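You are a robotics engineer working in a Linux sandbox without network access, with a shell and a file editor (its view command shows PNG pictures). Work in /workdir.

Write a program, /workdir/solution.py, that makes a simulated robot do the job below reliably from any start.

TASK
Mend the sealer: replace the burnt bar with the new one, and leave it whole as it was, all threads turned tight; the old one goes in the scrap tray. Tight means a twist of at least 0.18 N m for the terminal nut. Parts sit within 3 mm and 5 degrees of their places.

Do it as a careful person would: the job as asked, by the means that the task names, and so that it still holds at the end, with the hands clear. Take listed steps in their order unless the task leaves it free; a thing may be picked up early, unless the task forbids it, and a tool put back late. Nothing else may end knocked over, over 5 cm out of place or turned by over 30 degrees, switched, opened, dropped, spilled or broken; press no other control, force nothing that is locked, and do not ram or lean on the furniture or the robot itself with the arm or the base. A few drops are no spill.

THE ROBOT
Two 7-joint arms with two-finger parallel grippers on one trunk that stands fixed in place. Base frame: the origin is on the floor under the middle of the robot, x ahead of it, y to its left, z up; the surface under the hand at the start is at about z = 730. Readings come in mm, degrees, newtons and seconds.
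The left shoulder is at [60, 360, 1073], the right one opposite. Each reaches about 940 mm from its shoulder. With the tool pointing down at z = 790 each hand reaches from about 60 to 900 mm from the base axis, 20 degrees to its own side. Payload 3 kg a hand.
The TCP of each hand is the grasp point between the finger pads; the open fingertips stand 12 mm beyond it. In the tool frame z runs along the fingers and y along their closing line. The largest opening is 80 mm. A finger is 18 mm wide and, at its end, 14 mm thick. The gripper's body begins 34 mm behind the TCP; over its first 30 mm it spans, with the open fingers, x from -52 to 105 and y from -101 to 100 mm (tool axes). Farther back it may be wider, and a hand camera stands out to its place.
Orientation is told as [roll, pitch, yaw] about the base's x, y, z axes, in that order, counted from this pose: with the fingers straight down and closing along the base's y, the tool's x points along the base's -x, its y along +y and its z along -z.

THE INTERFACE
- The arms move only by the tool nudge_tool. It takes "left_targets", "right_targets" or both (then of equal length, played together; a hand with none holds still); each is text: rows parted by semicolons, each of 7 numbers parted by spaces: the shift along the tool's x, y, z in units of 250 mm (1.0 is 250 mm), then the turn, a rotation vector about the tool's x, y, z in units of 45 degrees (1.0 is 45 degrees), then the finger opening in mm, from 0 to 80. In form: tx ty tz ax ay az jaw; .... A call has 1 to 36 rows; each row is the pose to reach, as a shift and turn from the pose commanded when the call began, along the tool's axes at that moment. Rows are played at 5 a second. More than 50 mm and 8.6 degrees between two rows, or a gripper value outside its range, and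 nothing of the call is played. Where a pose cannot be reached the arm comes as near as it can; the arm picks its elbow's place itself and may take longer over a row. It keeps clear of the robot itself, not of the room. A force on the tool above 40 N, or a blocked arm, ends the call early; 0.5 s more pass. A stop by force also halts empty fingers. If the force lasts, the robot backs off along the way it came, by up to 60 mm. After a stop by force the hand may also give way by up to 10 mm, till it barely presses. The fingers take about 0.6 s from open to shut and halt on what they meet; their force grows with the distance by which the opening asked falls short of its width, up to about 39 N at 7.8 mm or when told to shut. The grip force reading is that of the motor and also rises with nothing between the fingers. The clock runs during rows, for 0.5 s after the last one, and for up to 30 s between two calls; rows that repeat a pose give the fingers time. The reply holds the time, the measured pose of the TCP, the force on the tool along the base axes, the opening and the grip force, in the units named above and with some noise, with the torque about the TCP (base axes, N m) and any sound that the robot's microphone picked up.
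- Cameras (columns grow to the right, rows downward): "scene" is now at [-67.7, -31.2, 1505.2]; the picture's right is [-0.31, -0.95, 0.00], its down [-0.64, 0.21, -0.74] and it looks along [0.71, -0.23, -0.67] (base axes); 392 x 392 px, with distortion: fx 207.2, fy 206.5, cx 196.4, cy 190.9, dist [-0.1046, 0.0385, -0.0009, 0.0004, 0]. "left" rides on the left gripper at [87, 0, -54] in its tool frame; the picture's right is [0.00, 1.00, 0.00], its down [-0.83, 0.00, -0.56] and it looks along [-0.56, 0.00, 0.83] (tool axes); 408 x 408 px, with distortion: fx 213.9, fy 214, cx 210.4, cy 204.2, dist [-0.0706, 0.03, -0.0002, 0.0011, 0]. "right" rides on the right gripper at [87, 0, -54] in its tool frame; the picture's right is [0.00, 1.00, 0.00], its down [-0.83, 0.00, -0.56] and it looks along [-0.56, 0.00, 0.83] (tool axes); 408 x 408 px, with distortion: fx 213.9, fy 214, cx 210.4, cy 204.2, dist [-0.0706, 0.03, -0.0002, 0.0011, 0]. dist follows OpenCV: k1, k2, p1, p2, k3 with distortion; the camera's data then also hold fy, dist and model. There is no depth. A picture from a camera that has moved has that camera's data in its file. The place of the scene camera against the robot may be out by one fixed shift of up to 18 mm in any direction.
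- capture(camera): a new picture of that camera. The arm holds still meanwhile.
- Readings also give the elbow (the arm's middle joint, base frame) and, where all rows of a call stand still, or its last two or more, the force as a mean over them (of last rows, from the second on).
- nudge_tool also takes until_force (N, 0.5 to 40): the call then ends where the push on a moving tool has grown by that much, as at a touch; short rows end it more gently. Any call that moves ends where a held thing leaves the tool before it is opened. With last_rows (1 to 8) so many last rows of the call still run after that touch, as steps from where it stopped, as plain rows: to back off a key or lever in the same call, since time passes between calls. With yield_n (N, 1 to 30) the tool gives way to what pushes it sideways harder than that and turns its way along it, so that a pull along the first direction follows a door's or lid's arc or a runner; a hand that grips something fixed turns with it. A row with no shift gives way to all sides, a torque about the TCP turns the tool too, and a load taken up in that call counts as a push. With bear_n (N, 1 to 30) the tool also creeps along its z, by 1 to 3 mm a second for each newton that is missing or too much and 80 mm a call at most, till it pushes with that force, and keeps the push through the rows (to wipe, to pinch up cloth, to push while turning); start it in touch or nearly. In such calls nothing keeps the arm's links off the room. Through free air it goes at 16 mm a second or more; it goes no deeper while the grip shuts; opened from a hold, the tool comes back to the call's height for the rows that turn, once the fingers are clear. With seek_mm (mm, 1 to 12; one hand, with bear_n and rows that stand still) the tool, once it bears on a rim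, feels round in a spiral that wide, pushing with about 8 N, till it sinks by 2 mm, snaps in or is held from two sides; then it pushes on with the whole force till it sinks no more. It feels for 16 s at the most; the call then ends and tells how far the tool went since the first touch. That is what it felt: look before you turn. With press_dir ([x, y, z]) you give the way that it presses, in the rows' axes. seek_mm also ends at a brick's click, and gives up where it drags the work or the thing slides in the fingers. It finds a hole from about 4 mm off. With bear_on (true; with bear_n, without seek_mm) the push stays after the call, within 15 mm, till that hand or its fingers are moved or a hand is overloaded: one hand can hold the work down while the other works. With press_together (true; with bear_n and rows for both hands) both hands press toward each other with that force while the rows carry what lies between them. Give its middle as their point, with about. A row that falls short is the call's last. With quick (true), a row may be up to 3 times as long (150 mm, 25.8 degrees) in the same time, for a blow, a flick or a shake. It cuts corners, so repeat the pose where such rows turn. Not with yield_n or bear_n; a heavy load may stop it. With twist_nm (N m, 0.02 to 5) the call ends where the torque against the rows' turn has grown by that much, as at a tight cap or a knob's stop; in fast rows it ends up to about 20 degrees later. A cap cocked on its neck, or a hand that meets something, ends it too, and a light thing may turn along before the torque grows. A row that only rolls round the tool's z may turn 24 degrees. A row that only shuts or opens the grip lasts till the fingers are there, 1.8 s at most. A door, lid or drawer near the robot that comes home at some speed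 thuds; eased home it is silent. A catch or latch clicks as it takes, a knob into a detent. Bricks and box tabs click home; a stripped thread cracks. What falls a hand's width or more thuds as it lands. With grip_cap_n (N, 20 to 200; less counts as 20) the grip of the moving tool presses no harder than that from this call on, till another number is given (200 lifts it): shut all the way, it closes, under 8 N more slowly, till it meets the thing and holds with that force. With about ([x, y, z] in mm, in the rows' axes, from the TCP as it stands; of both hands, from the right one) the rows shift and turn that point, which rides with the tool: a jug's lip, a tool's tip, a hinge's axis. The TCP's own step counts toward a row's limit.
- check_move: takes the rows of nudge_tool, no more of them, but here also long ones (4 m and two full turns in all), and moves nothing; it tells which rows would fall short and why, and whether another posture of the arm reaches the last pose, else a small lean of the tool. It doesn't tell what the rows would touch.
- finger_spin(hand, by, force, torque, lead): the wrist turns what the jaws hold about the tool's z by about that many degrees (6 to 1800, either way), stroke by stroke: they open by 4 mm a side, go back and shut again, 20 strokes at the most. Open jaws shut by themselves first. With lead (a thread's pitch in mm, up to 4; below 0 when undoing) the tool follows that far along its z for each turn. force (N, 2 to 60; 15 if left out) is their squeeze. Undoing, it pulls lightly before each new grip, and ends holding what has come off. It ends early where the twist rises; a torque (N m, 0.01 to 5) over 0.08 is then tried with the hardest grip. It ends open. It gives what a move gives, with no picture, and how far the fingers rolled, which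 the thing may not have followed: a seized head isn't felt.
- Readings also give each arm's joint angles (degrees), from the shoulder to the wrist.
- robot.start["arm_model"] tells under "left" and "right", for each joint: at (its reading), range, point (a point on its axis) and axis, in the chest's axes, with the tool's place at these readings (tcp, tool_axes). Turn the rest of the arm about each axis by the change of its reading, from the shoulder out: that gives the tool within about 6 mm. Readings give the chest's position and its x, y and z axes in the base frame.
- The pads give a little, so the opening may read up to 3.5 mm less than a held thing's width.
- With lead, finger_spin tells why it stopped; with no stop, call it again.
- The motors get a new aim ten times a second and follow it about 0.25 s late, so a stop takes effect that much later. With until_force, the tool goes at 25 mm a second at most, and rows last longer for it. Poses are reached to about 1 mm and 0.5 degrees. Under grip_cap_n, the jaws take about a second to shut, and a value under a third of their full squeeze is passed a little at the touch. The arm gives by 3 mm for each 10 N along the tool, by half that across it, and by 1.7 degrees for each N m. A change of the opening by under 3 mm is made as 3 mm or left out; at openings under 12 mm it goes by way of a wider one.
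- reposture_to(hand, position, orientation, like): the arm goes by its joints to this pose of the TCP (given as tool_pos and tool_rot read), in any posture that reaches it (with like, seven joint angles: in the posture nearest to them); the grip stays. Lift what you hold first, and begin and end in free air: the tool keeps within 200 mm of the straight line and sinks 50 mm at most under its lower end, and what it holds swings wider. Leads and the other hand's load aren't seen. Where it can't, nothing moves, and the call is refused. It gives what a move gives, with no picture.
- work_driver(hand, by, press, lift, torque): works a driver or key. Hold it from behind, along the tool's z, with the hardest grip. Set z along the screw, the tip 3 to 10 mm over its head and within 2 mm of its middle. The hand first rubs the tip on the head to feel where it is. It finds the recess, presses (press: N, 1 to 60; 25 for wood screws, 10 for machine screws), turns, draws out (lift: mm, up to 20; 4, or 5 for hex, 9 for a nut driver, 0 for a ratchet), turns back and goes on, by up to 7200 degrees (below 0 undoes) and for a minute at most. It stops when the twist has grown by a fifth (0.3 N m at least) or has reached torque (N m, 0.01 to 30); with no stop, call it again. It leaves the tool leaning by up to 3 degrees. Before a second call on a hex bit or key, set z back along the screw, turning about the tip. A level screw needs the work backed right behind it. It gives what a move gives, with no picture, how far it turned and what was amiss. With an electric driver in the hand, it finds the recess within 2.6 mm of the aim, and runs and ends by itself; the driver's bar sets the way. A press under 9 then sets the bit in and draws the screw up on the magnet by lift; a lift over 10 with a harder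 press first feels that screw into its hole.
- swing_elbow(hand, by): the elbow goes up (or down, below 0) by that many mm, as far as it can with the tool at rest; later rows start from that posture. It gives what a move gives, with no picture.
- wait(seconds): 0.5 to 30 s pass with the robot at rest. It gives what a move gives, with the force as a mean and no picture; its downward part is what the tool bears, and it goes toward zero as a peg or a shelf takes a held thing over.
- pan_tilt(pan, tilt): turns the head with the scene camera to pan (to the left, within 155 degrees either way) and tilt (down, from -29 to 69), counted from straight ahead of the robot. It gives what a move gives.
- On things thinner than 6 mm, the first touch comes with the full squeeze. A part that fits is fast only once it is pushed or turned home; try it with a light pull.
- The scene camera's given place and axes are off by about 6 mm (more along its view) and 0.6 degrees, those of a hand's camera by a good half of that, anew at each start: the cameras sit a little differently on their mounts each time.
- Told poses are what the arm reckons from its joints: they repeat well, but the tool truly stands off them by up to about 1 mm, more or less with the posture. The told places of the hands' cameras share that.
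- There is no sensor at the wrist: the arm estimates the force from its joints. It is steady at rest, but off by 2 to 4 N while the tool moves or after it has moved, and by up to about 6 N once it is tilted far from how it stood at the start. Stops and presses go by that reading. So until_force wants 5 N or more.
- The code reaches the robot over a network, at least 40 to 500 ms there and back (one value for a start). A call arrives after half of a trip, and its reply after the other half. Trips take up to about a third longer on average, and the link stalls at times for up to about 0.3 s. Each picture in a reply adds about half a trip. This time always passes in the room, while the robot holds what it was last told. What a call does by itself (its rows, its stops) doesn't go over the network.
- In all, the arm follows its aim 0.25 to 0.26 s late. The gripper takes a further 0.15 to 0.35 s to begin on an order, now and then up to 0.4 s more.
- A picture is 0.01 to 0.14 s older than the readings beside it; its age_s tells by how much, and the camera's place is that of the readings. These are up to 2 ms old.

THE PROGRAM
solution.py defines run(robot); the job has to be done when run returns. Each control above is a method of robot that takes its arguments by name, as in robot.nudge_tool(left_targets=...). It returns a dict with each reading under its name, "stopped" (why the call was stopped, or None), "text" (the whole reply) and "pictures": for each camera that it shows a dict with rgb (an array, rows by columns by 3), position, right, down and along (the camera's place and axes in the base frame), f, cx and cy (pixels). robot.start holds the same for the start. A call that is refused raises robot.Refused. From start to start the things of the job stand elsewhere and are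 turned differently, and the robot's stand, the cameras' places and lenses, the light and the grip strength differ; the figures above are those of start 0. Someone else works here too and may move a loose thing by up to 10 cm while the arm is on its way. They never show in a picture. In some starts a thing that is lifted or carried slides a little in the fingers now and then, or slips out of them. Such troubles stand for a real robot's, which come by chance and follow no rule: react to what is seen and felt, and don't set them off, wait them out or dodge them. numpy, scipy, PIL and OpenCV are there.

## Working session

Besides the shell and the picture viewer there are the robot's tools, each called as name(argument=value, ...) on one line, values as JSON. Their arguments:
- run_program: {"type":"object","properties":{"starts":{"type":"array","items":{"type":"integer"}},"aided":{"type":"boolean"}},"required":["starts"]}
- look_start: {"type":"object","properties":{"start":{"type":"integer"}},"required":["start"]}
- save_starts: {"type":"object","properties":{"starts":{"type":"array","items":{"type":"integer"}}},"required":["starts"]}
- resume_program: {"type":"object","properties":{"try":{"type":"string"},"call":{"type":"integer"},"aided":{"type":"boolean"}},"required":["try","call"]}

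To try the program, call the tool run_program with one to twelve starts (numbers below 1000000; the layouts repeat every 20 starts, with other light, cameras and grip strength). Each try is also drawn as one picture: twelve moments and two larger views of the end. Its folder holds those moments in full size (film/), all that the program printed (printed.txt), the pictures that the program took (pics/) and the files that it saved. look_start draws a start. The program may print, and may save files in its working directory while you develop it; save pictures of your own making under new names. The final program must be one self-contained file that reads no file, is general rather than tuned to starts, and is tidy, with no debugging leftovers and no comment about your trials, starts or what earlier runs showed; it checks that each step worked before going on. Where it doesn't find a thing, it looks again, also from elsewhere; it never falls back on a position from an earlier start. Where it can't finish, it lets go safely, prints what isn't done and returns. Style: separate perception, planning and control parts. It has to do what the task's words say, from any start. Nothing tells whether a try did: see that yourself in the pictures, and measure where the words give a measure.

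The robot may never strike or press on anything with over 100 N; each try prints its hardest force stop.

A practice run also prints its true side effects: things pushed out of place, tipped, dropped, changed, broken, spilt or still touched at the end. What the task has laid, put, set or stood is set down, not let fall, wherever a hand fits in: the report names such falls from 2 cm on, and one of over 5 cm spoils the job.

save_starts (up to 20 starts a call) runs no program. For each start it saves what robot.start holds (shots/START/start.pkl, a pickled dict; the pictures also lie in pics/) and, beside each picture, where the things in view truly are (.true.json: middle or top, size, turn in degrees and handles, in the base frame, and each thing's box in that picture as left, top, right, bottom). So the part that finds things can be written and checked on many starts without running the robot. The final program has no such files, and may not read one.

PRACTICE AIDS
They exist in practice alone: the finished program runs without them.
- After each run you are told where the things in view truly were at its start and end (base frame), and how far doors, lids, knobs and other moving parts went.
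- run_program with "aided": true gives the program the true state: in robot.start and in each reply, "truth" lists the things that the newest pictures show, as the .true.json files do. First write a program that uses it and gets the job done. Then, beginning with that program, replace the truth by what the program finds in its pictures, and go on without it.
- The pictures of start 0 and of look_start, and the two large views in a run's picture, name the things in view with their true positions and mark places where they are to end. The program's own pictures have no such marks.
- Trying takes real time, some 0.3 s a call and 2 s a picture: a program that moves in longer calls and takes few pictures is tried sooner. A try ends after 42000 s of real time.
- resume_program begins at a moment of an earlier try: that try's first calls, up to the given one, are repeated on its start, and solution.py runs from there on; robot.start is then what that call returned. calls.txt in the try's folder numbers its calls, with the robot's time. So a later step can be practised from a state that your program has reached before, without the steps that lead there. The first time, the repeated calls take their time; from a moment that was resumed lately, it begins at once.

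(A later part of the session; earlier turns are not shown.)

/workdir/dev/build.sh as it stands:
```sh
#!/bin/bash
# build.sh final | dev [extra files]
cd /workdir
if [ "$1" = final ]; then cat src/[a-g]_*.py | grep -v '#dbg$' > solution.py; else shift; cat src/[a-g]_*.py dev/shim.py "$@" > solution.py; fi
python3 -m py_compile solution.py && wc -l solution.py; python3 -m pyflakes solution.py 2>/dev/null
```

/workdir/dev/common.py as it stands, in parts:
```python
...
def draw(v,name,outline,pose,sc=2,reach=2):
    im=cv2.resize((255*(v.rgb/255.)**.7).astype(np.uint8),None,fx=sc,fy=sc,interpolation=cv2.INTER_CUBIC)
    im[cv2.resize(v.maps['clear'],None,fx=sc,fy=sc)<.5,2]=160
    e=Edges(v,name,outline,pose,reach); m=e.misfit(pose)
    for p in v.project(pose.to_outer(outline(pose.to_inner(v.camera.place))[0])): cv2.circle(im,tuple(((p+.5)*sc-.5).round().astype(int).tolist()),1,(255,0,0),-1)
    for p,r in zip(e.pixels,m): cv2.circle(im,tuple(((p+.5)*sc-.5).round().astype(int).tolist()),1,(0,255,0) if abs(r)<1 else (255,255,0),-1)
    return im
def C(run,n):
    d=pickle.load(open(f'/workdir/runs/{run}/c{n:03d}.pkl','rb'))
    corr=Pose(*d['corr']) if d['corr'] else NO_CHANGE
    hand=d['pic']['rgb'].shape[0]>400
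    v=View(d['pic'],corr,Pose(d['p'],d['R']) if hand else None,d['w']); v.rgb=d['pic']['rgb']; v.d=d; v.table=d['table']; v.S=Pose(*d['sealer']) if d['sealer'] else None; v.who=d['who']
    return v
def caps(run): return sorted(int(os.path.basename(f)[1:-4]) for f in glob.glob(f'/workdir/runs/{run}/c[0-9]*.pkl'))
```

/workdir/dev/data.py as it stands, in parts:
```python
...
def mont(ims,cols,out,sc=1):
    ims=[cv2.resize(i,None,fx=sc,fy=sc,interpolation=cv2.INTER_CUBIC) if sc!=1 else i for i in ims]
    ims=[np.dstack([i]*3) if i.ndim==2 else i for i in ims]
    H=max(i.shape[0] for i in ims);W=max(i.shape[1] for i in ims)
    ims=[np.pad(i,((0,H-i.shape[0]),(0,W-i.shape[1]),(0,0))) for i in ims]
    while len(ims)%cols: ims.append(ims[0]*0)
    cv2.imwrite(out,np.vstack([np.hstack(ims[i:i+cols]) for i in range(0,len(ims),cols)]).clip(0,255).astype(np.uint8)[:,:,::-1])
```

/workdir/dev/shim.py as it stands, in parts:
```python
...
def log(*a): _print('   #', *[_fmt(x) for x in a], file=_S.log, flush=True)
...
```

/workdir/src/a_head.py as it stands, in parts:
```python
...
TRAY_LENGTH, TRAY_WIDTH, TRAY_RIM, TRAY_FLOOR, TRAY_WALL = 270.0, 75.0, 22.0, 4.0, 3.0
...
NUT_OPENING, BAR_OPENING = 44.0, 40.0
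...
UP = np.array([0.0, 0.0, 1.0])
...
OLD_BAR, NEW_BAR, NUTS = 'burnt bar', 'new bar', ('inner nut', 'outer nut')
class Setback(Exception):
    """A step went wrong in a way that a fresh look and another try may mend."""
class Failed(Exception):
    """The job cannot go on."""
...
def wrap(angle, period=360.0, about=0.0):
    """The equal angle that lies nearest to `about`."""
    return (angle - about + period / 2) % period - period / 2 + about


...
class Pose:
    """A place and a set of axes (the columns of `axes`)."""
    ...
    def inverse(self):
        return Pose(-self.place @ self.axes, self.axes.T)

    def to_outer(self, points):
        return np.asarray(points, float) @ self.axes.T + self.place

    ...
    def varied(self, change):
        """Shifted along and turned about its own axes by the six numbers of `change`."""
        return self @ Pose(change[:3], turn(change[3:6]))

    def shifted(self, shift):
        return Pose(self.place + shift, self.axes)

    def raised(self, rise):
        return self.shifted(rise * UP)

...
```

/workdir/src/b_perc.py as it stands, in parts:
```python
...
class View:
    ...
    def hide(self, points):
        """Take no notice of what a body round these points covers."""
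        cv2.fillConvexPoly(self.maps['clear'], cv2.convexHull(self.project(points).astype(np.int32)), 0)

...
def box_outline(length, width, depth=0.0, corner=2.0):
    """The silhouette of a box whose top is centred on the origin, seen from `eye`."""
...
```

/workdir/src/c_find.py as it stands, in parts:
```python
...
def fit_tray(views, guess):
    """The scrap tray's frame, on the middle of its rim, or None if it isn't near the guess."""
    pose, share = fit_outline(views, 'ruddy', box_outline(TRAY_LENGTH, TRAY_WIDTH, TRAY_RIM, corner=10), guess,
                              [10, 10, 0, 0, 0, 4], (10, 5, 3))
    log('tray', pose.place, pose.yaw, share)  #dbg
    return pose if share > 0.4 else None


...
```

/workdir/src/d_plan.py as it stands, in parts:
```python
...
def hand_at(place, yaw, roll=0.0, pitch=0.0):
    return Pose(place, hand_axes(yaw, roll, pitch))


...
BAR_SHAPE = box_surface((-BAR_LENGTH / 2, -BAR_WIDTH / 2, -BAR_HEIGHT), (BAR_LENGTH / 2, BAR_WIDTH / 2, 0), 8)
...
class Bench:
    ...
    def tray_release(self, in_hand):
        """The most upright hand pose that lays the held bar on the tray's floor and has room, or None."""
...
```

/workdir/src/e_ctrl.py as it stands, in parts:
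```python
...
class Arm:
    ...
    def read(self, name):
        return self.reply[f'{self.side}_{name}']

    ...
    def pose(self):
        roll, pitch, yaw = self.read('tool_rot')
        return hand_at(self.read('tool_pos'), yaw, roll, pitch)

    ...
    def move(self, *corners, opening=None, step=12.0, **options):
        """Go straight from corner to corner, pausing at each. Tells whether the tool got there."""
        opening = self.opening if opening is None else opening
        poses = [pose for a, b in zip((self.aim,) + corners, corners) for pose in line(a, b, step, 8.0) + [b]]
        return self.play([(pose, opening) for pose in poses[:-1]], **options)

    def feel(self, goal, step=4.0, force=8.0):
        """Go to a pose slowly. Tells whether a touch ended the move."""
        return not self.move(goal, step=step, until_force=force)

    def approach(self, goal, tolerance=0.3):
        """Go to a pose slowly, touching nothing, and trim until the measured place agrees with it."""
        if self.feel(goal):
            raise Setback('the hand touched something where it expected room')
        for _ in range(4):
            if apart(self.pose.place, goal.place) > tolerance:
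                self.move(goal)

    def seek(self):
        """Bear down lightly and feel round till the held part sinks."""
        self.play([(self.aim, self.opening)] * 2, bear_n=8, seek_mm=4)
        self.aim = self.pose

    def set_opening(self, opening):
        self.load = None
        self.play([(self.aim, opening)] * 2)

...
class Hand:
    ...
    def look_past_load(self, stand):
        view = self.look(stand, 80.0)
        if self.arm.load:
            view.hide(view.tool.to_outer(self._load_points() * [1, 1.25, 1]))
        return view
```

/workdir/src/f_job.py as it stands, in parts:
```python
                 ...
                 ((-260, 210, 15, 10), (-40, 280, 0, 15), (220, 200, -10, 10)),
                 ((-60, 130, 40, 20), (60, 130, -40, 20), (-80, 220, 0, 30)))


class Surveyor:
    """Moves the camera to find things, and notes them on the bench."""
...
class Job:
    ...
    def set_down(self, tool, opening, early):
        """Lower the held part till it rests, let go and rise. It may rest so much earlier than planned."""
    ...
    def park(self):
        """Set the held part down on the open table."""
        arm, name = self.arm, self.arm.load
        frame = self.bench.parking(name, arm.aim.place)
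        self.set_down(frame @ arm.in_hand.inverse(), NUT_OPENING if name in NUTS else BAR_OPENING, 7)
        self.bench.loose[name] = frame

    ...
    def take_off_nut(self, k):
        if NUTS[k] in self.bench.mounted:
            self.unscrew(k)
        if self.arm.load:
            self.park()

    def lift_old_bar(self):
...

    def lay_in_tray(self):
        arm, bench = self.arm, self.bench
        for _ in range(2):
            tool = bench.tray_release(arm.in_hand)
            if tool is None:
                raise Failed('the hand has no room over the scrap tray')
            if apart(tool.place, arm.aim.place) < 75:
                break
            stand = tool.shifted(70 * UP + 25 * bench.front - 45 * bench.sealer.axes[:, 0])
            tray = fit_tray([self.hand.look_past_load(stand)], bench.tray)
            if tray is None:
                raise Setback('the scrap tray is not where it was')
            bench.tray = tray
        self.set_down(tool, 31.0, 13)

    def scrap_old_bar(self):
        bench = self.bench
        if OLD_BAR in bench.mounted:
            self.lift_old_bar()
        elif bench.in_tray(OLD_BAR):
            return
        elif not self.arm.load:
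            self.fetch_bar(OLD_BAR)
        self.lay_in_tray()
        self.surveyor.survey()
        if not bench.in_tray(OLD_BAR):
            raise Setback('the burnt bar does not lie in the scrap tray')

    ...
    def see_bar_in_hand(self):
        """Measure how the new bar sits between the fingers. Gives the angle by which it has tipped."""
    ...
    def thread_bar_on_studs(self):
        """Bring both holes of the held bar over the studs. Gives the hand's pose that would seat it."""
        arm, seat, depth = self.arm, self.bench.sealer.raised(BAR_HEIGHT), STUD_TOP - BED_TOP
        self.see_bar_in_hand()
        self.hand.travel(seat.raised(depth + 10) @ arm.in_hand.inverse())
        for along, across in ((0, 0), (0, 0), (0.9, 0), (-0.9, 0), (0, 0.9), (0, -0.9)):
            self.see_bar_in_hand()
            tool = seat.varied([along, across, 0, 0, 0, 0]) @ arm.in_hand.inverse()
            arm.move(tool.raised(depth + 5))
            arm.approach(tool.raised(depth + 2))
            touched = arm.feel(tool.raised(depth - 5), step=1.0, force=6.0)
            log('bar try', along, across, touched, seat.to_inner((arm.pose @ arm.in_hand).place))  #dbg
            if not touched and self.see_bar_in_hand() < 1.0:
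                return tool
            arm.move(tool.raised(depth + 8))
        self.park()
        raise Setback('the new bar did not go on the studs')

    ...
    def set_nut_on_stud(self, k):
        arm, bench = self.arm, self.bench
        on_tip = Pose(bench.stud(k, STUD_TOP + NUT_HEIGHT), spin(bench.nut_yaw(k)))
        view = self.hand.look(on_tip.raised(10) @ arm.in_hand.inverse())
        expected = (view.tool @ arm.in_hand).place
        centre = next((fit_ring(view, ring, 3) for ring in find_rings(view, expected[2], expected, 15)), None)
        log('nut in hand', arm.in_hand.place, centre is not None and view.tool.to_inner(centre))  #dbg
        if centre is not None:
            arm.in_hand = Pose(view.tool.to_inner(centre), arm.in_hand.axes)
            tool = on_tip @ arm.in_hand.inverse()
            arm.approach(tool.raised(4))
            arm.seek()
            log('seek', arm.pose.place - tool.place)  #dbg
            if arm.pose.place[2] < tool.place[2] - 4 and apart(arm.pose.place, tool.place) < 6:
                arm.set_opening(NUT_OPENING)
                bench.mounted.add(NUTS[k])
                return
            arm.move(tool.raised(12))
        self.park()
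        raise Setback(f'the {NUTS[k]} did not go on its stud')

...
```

```bash
cd /workdir; cat dev/data.py; grep -n "lay_in_tray" runs/020_start13/trace.txt | head; grep -n "tray" runs/020_start13/trace.txt | head -20; cat /tmp/t9.py
```

```text
import pickle,numpy as np,cv2,sys,glob,json,os
STARTS=[4,5,6,7,8,9,10,11,12,13,15,17]
def load(s,name,run='012'):
    return pickle.load(open(f'/workdir/runs/{run}_start{s}/{name}.pkl','rb'))
def truth(d,name): return [t for t in d['truth'] or [] if t['name']==name]
def mont(ims,cols,out,sc=1):
    ims=[cv2.resize(i,None,fx=sc,fy=sc,interpolation=cv2.INTER_CUBIC) if sc!=1 else i for i in ims]
    ims=[np.dstack([i]*3) if i.ndim==2 else i for i in ims]
    H=max(i.shape[0] for i in ims);W=max(i.shape[1] for i in ims)
    ims=[np.pad(i,((0,H-i.shape[0]),(0,W-i.shape[1]),(0,0))) for i in ims]
    while len(ims)%cols: ims.append(ims[0]*0)
    cv2.imwrite(out,np.vstack([np.hstack(ims[i:i+cols]) for i in range(0,len(ims),cols)]).clip(0,255).astype(np.uint8)[:,:,::-1])
120:104 380.4 nudge travel<look<look_past_load<lay_in_tray  [515.3, -336.5, 846.5] [-12.0, 0.1, 87.0] F [-0.9, -1.3, 0.4] T 0.08 w 23.4  
121:105 382.2 nudge travel<look<look_past_load<lay_in_tray  [534.5, -337.3, 821.0] [-11.8, 0.0, 87.3] F [-0.3, -1.4, 1.7] T 0.26 w 23.4  
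122:106 382.2 captu look<look_past_load<lay_in_tray<scrap_old_bar {'camera': 'right'} [534.5, -337.3, 821.0] [-11.8, 0.0, 87.3] F [-0.3, -1.4, 1.7] T 0.26 w 23.4  
137:114 405.2 nudge travel<look<look_past_load<lay_in_tray  [534.8, -337.8, 821.4] [-11.7, -0.2, 87.1] F [1.4, -2.3, 1.5] T 0.24 w 23.4  
138:115 405.2 captu look<look_past_load<lay_in_tray<scrap_old_bar {'camera': 'right'} [534.8, -337.8, 821.4] [-11.7, -0.2, 87.1] F [1.4, -2.3, 1.5] T 0.24 w 23.4  
153:123 428.0 nudge travel<look<look_past_load<lay_in_tray  [535.5, -337.1, 821.1] [-11.7, 0.3, 87.2] F [1.5, -1.2, 0.2] T 0.26 w 23.4  
154:124 428.0 captu look<look_past_load<lay_in_tray<scrap_old_bar {'camera': 'right'} [535.5, -337.1, 821.1] [-11.7, 0.3, 87.2] F [1.5, -1.2, 0.2] T 0.26 w 23.4  
169:132 450.7 nudge travel<look<look_past_load<lay_in_tray  [535.0, -338.0, 821.4] [-11.6, -0.1, 86.9] F [0.7, -1.5, 0.7] T 0.08 w 22.9  
170:133 450.7 captu look<look_past_load<lay_in_tray<scrap_old_bar {'camera': 'right'} [535.0, -338.0, 821.4] [-11.6, -0.1, 86.9] F [0.7, -1.5, 0.7] T 0.08 w 22.9  
185:141 473.8 nudge travel<look<look_past_load<lay_in_tray  [534.7, -337.3, 821.7] [-11.8, 0.2, 86.8] F [0.6, -1.7, -0.4] T 0.11 w 22.9  
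42:   # tray score 0.89
43:   # tray [ 564.55 -292.31  752.5 ] 87.12 0.80
120:104 380.4 nudge travel<look<look_past_load<lay_in_tray  [515.3, -336.5, 846.5] [-12.0, 0.1, 87.0] F [-0.9, -1.3, 0.4] T 0.08 w 23.4  
121:105 382.2 nudge travel<look<look_past_load<lay_in_tray  [534.5, -337.3, 821.0] [-11.8, 0.0, 87.3] F [-0.3, -1.4, 1.7] T 0.26 w 23.4  
122:106 382.2 captu look<look_past_load<lay_in_tray<scrap_old_bar {'camera': 'right'} [534.5, -337.3, 821.0] [-11.8, 0.0, 87.3] F [-0.3, -1.4, 1.7] T 0.26 w 23.4  
123:   # tray [ 563.4  -292.25  752.5 ] 87.13 0.00
124:   # !! Setback: the scrap tray is not where it was.
133:   # tray score 0.86
134:   # tray [ 564.51 -293.    752.5 ] 87.00 0.77
137:114 405.2 nudge travel<look<look_past_load<lay_in_tray  [534.8, -337.8, 821.4] [-11.7, -0.2, 87.1] F [1.4, -2.3, 1.5] T 0.24 w 23.4  
138:115 405.2 captu look<look_past_load<lay_in_tray<scrap_old_bar {'camera': 'right'} [534.8, -337.8, 821.4] [-11.7, -0.2, 87.1] F [1.4, -2.3, 1.5] T 0.24 w 23.4  
139:   # tray [ 562.97 -292.91  752.5 ] 87.14 0.00
140:   # !! Setback: the scrap tray is not where it was.
149:   # tray score 0.87
150:   # tray [ 564.48 -292.83  752.5 ] 86.99 0.81
153:123 428.0 nudge travel<look<look_past_load<lay_in_tray  [535.5, -337.1, 821.1] [-11.7, 0.3, 87.2] F [1.5, -1.2, 0.2] T 0.26 w 23.4  
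154:124 428.0 captu look<look_past_load<lay_in_tray<scrap_old_bar {'camera': 'right'} [535.5, -337.1, 821.1] [-11.7, 0.3, 87.2] F [1.5, -1.2, 0.2] T 0.26 w 23.4  
155:   # tray [ 562.94 -292.75  752.5 ] 87.14 0.00
156:   # !! Setback: the scrap tray is not where it was.
165:   # tray score 0.87
exec(open('/workdir/dev/common.py').read())
import time
def layout(s):
    T={}
    for f in glob.glob(f'/workdir/shots/{s}/pics/*.true.json'):
        for t in json.load(open(f))['things']: T.setdefault(t['name'],t)
    B=Bench(); B.sealer=Pose(at_height(np.array(T['bag sealer']['centre'][:2])+[3,36],794),spin(90))
    t=T['scrap tray']; B.tray=Pose(at_height(t['centre'],752),spin(t['yaw']+180))
    t=T['new bar']; bar=Pose(at_height(t['centre'],752),spin(t['yaw']+180)); B.rest=bar.raised(-10); B.loose[NEW_BAR]=bar
    return B
def OS(B,along,h,yaw,out=0,pitch=0): return hand_at(B.sealer.to_outer([along,0,h-BED_TOP])+out*B.front,heading(-B.front)+yaw,0,pitch)
if __name__=='__main__':
  for s in range(20):
    B=layout(s); t0=time.time(); out=[]; E=np.vstack([HAND_BODY,finger_points(60)])
    def R(a,b,pts):
        w=B.route(a,b,pts); out.append('X' if w is None else str(len(w))+('' if len(w)==1 else '+%d'%(w[0].place[2]-max(a.place[2],b.place[2]))))
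    seq=[OS(B,0,300,0,175),OS(B,0,NUT_TOP+80,0),OS(B,100,NUT_TOP+35,0),OS(B,-13,NUT_TOP+45,90),OS(B,100,NUT_TOP+35,90),OS(B,100,NUT_TOP+5,90),OS(B,100,NUT_TOP+5,-30),OS(B,13,NUT_TOP+45,-80),OS(B,-100,NUT_TOP+5,-75),OS(B,25,126,-85),OS(B,-25,126,90),OS(B,-130,290,0,170,10),OS(B,110,290,0,170,10),OS(B,0,290,0,70,25),hand_at(B.stud(0,NUT_TOP+27.6),B.stroke_range(0)[1])]
    if s<2:
        for a,b in zip(seq,seq[1:]): R(a,b,E)
    ih=hand_at(-UP,0).inverse(); N=np.vstack([HAND_BODY,finger_points(27),ih.to_outer(NUT_SHAPE)]); out.append('|')
    for k in (0,1):
        B.mounted.remove(NUTS[k]); a=hand_at(B.stud(k,NUT_TOP+18.6),B.nut_yaw(k)); f=B.parking(NUTS[k],a.place); R(a,(f@ih.inverse()).raised(15),N); B.loose[NUTS[k]]=f
        R((f@ih.inverse()).raised(30),OS(B,25,126,-85),E)
    B.mounted.remove(OLD_BAR); ih=hand_at(3.8*UP,0).inverse(); t=B.tray_release(ih); P=np.vstack([HAND_BODY,finger_points(24),ih.to_outer(BAR_SHAPE)]); out.append('|')
    st=t.raised(70).shifted(-45*B.sealer.axes[:,0]); R(B.sealer.raised(41)@ih.inverse(),st,P); R(st,t.raised(21),P)
    bar=B.loose.pop(NEW_BAR); g=B.bar_grip(NEW_BAR,bar); ih=g.inverse()@bar; P=np.vstack([HAND_BODY,finger_points(24),ih.to_outer(BAR_SHAPE)]); R(g.raised(12),B.sealer.raised(42)@ih.inverse(),P)
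    print(s,' '.join(out),'%.1fs'%(time.time()-t0))
```

```bash
cd /workdir; cat > /tmp/a1.py <<'E'
exec(open('/workdir/dev/common.py').read())
ims=[]
for run in ('020_start13','020_start3','020_start5','020_start17'):
    for n in caps(run):
        v=C(run,n)
        if 'lay_in_tray' in v.who:
            ih=Pose(*v.d['in_hand'])
            v.hide(v.tool.to_outer(ih.to_outer(BAR_SHAPE)*[1,1.25,1]))
            ims.append(draw(v,'ruddy',box_outline(TRAY_LENGTH, TRAY_WIDTH, TRAY_RIM, corner=10),Pose(*v.d['tray']),sc=1,reach=3)); break
mont(ims,4,'v/a.png')
E
python3 /tmp/a1.py
```

```text
(no output)
```

View /workdir/v/a.png

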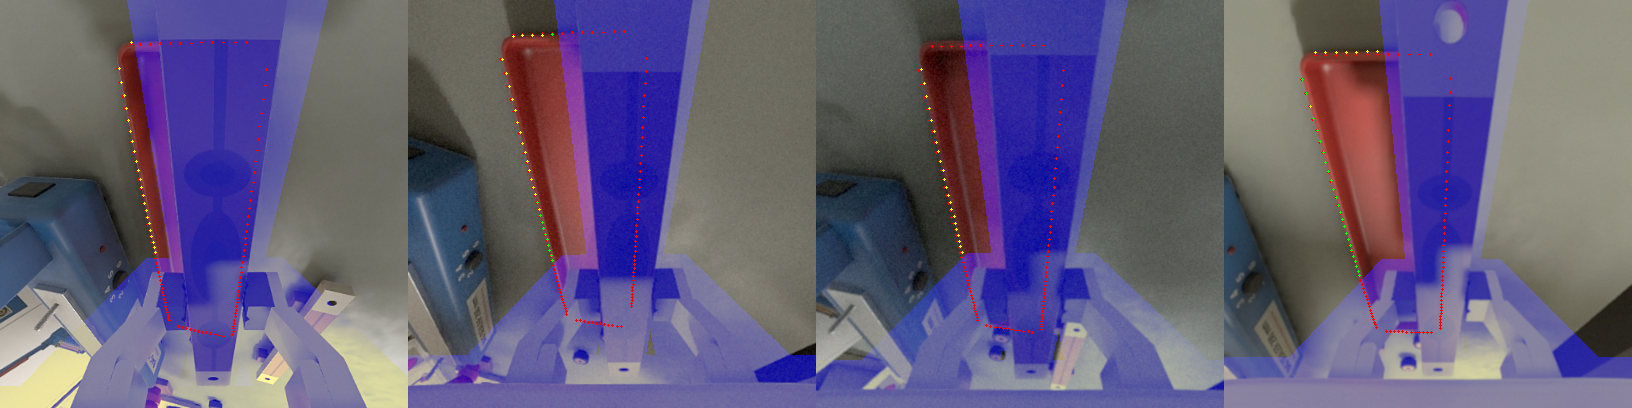

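```bash
cd /workdir; python3 - <<'E'
import re
p='src/f_job.py'; s=open(p).read()
old=s[s.index("    def lay_in_tray(self):"):s.index("    def scrap_old_bar(self):")]
new='''    def lay_in_tray(self):
        arm, bench = self.arm, self.bench
        beside = bench.tray.place + 85 * bench.front - 45 * bench.sealer.axes[:, 0] + 70 * UP
        view = self.hand.look_past_load(hand_at(beside, wrap(bench.tray.yaw, 180, bench.sealer.yaw)))
        tray = fit_tray([view], bench.tray)
        if tray is None:
            raise Setback('the scrap tray is not where it was')
        bench.tray = tray
        tool = bench.tray_release(arm.in_hand)
        if tool is None:
            raise Failed('the hand has no room over the scrap tray')
        self.set_down(tool, 31.0, 13)

'''
s=s.replace(old,new)
old=s[s.index("            tool = on_tip @ arm.in_hand.inverse()\n            arm.approach(tool.raised(4))"):s.index("        self.park()\n        raise Setback(f'the {NUTS[k]} did not go")]
new='''            for offset in TRIAL_OFFSETS:
                tool = on_tip.shifted(offset) @ arm.in_hand.inverse()
                arm.approach(tool.raised(2.5))
                arm.feel(tool.raised(-10), step=1.0, force=6.0)
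                log('peck', offset, arm.pose.place - tool.place)  #dbg
                if arm.pose.place[2] < tool.place[2] - 4:
                    arm.set_opening(NUT_OPENING)
                    bench.mounted.add(NUTS[k])
                    return
                arm.move(tool.raised(5))
            arm.move(tool.raised(12))
'''
s=s.replace(old,new)
s=s.replace('''        for along, across in ((0, 0), (0, 0), (0.9, 0), (-0.9, 0), (0, 0.9), (0, -0.9)):
            self.see_bar_in_hand()
            tool = seat.varied([along, across, 0, 0, 0, 0]) @ arm.in_hand.inverse()
''','''        for offset in TRIAL_OFFSETS:
            self.see_bar_in_hand()
            tool = seat.shifted(offset) @ arm.in_hand.inverse()
''').replace("log('bar try', along, across, touched","log('bar try', offset, touched")
s=s.replace('''                 ((-60, 130, 40, 20), (60, 130, -40, 20), (-80, 220, 0, 30)))
''','''                 ((-60, 130, 40, 20), (60, 130, -40, 20), (-80, 220, 0, 30)))
# Where a hole is tried on its stud, one place after the other, counted from where the stud was seen.
TRIAL_OFFSETS = np.array([(0, 0, 0), (0, 0, 0), (1, 0, 0), (-1, 0, 0), (0, 1, 0), (0, -1, 0)])
''')
open(p,'w').write(s)
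p='src/e_ctrl.py'; s=open(p).read()
old=s[s.index("    def seek(self):"):s.index("    def set_opening(")]
s=s.replace(old,'')
open(p,'w').write(s)
E
dev/build.sh dev
```

```text
1306 solution.py
```

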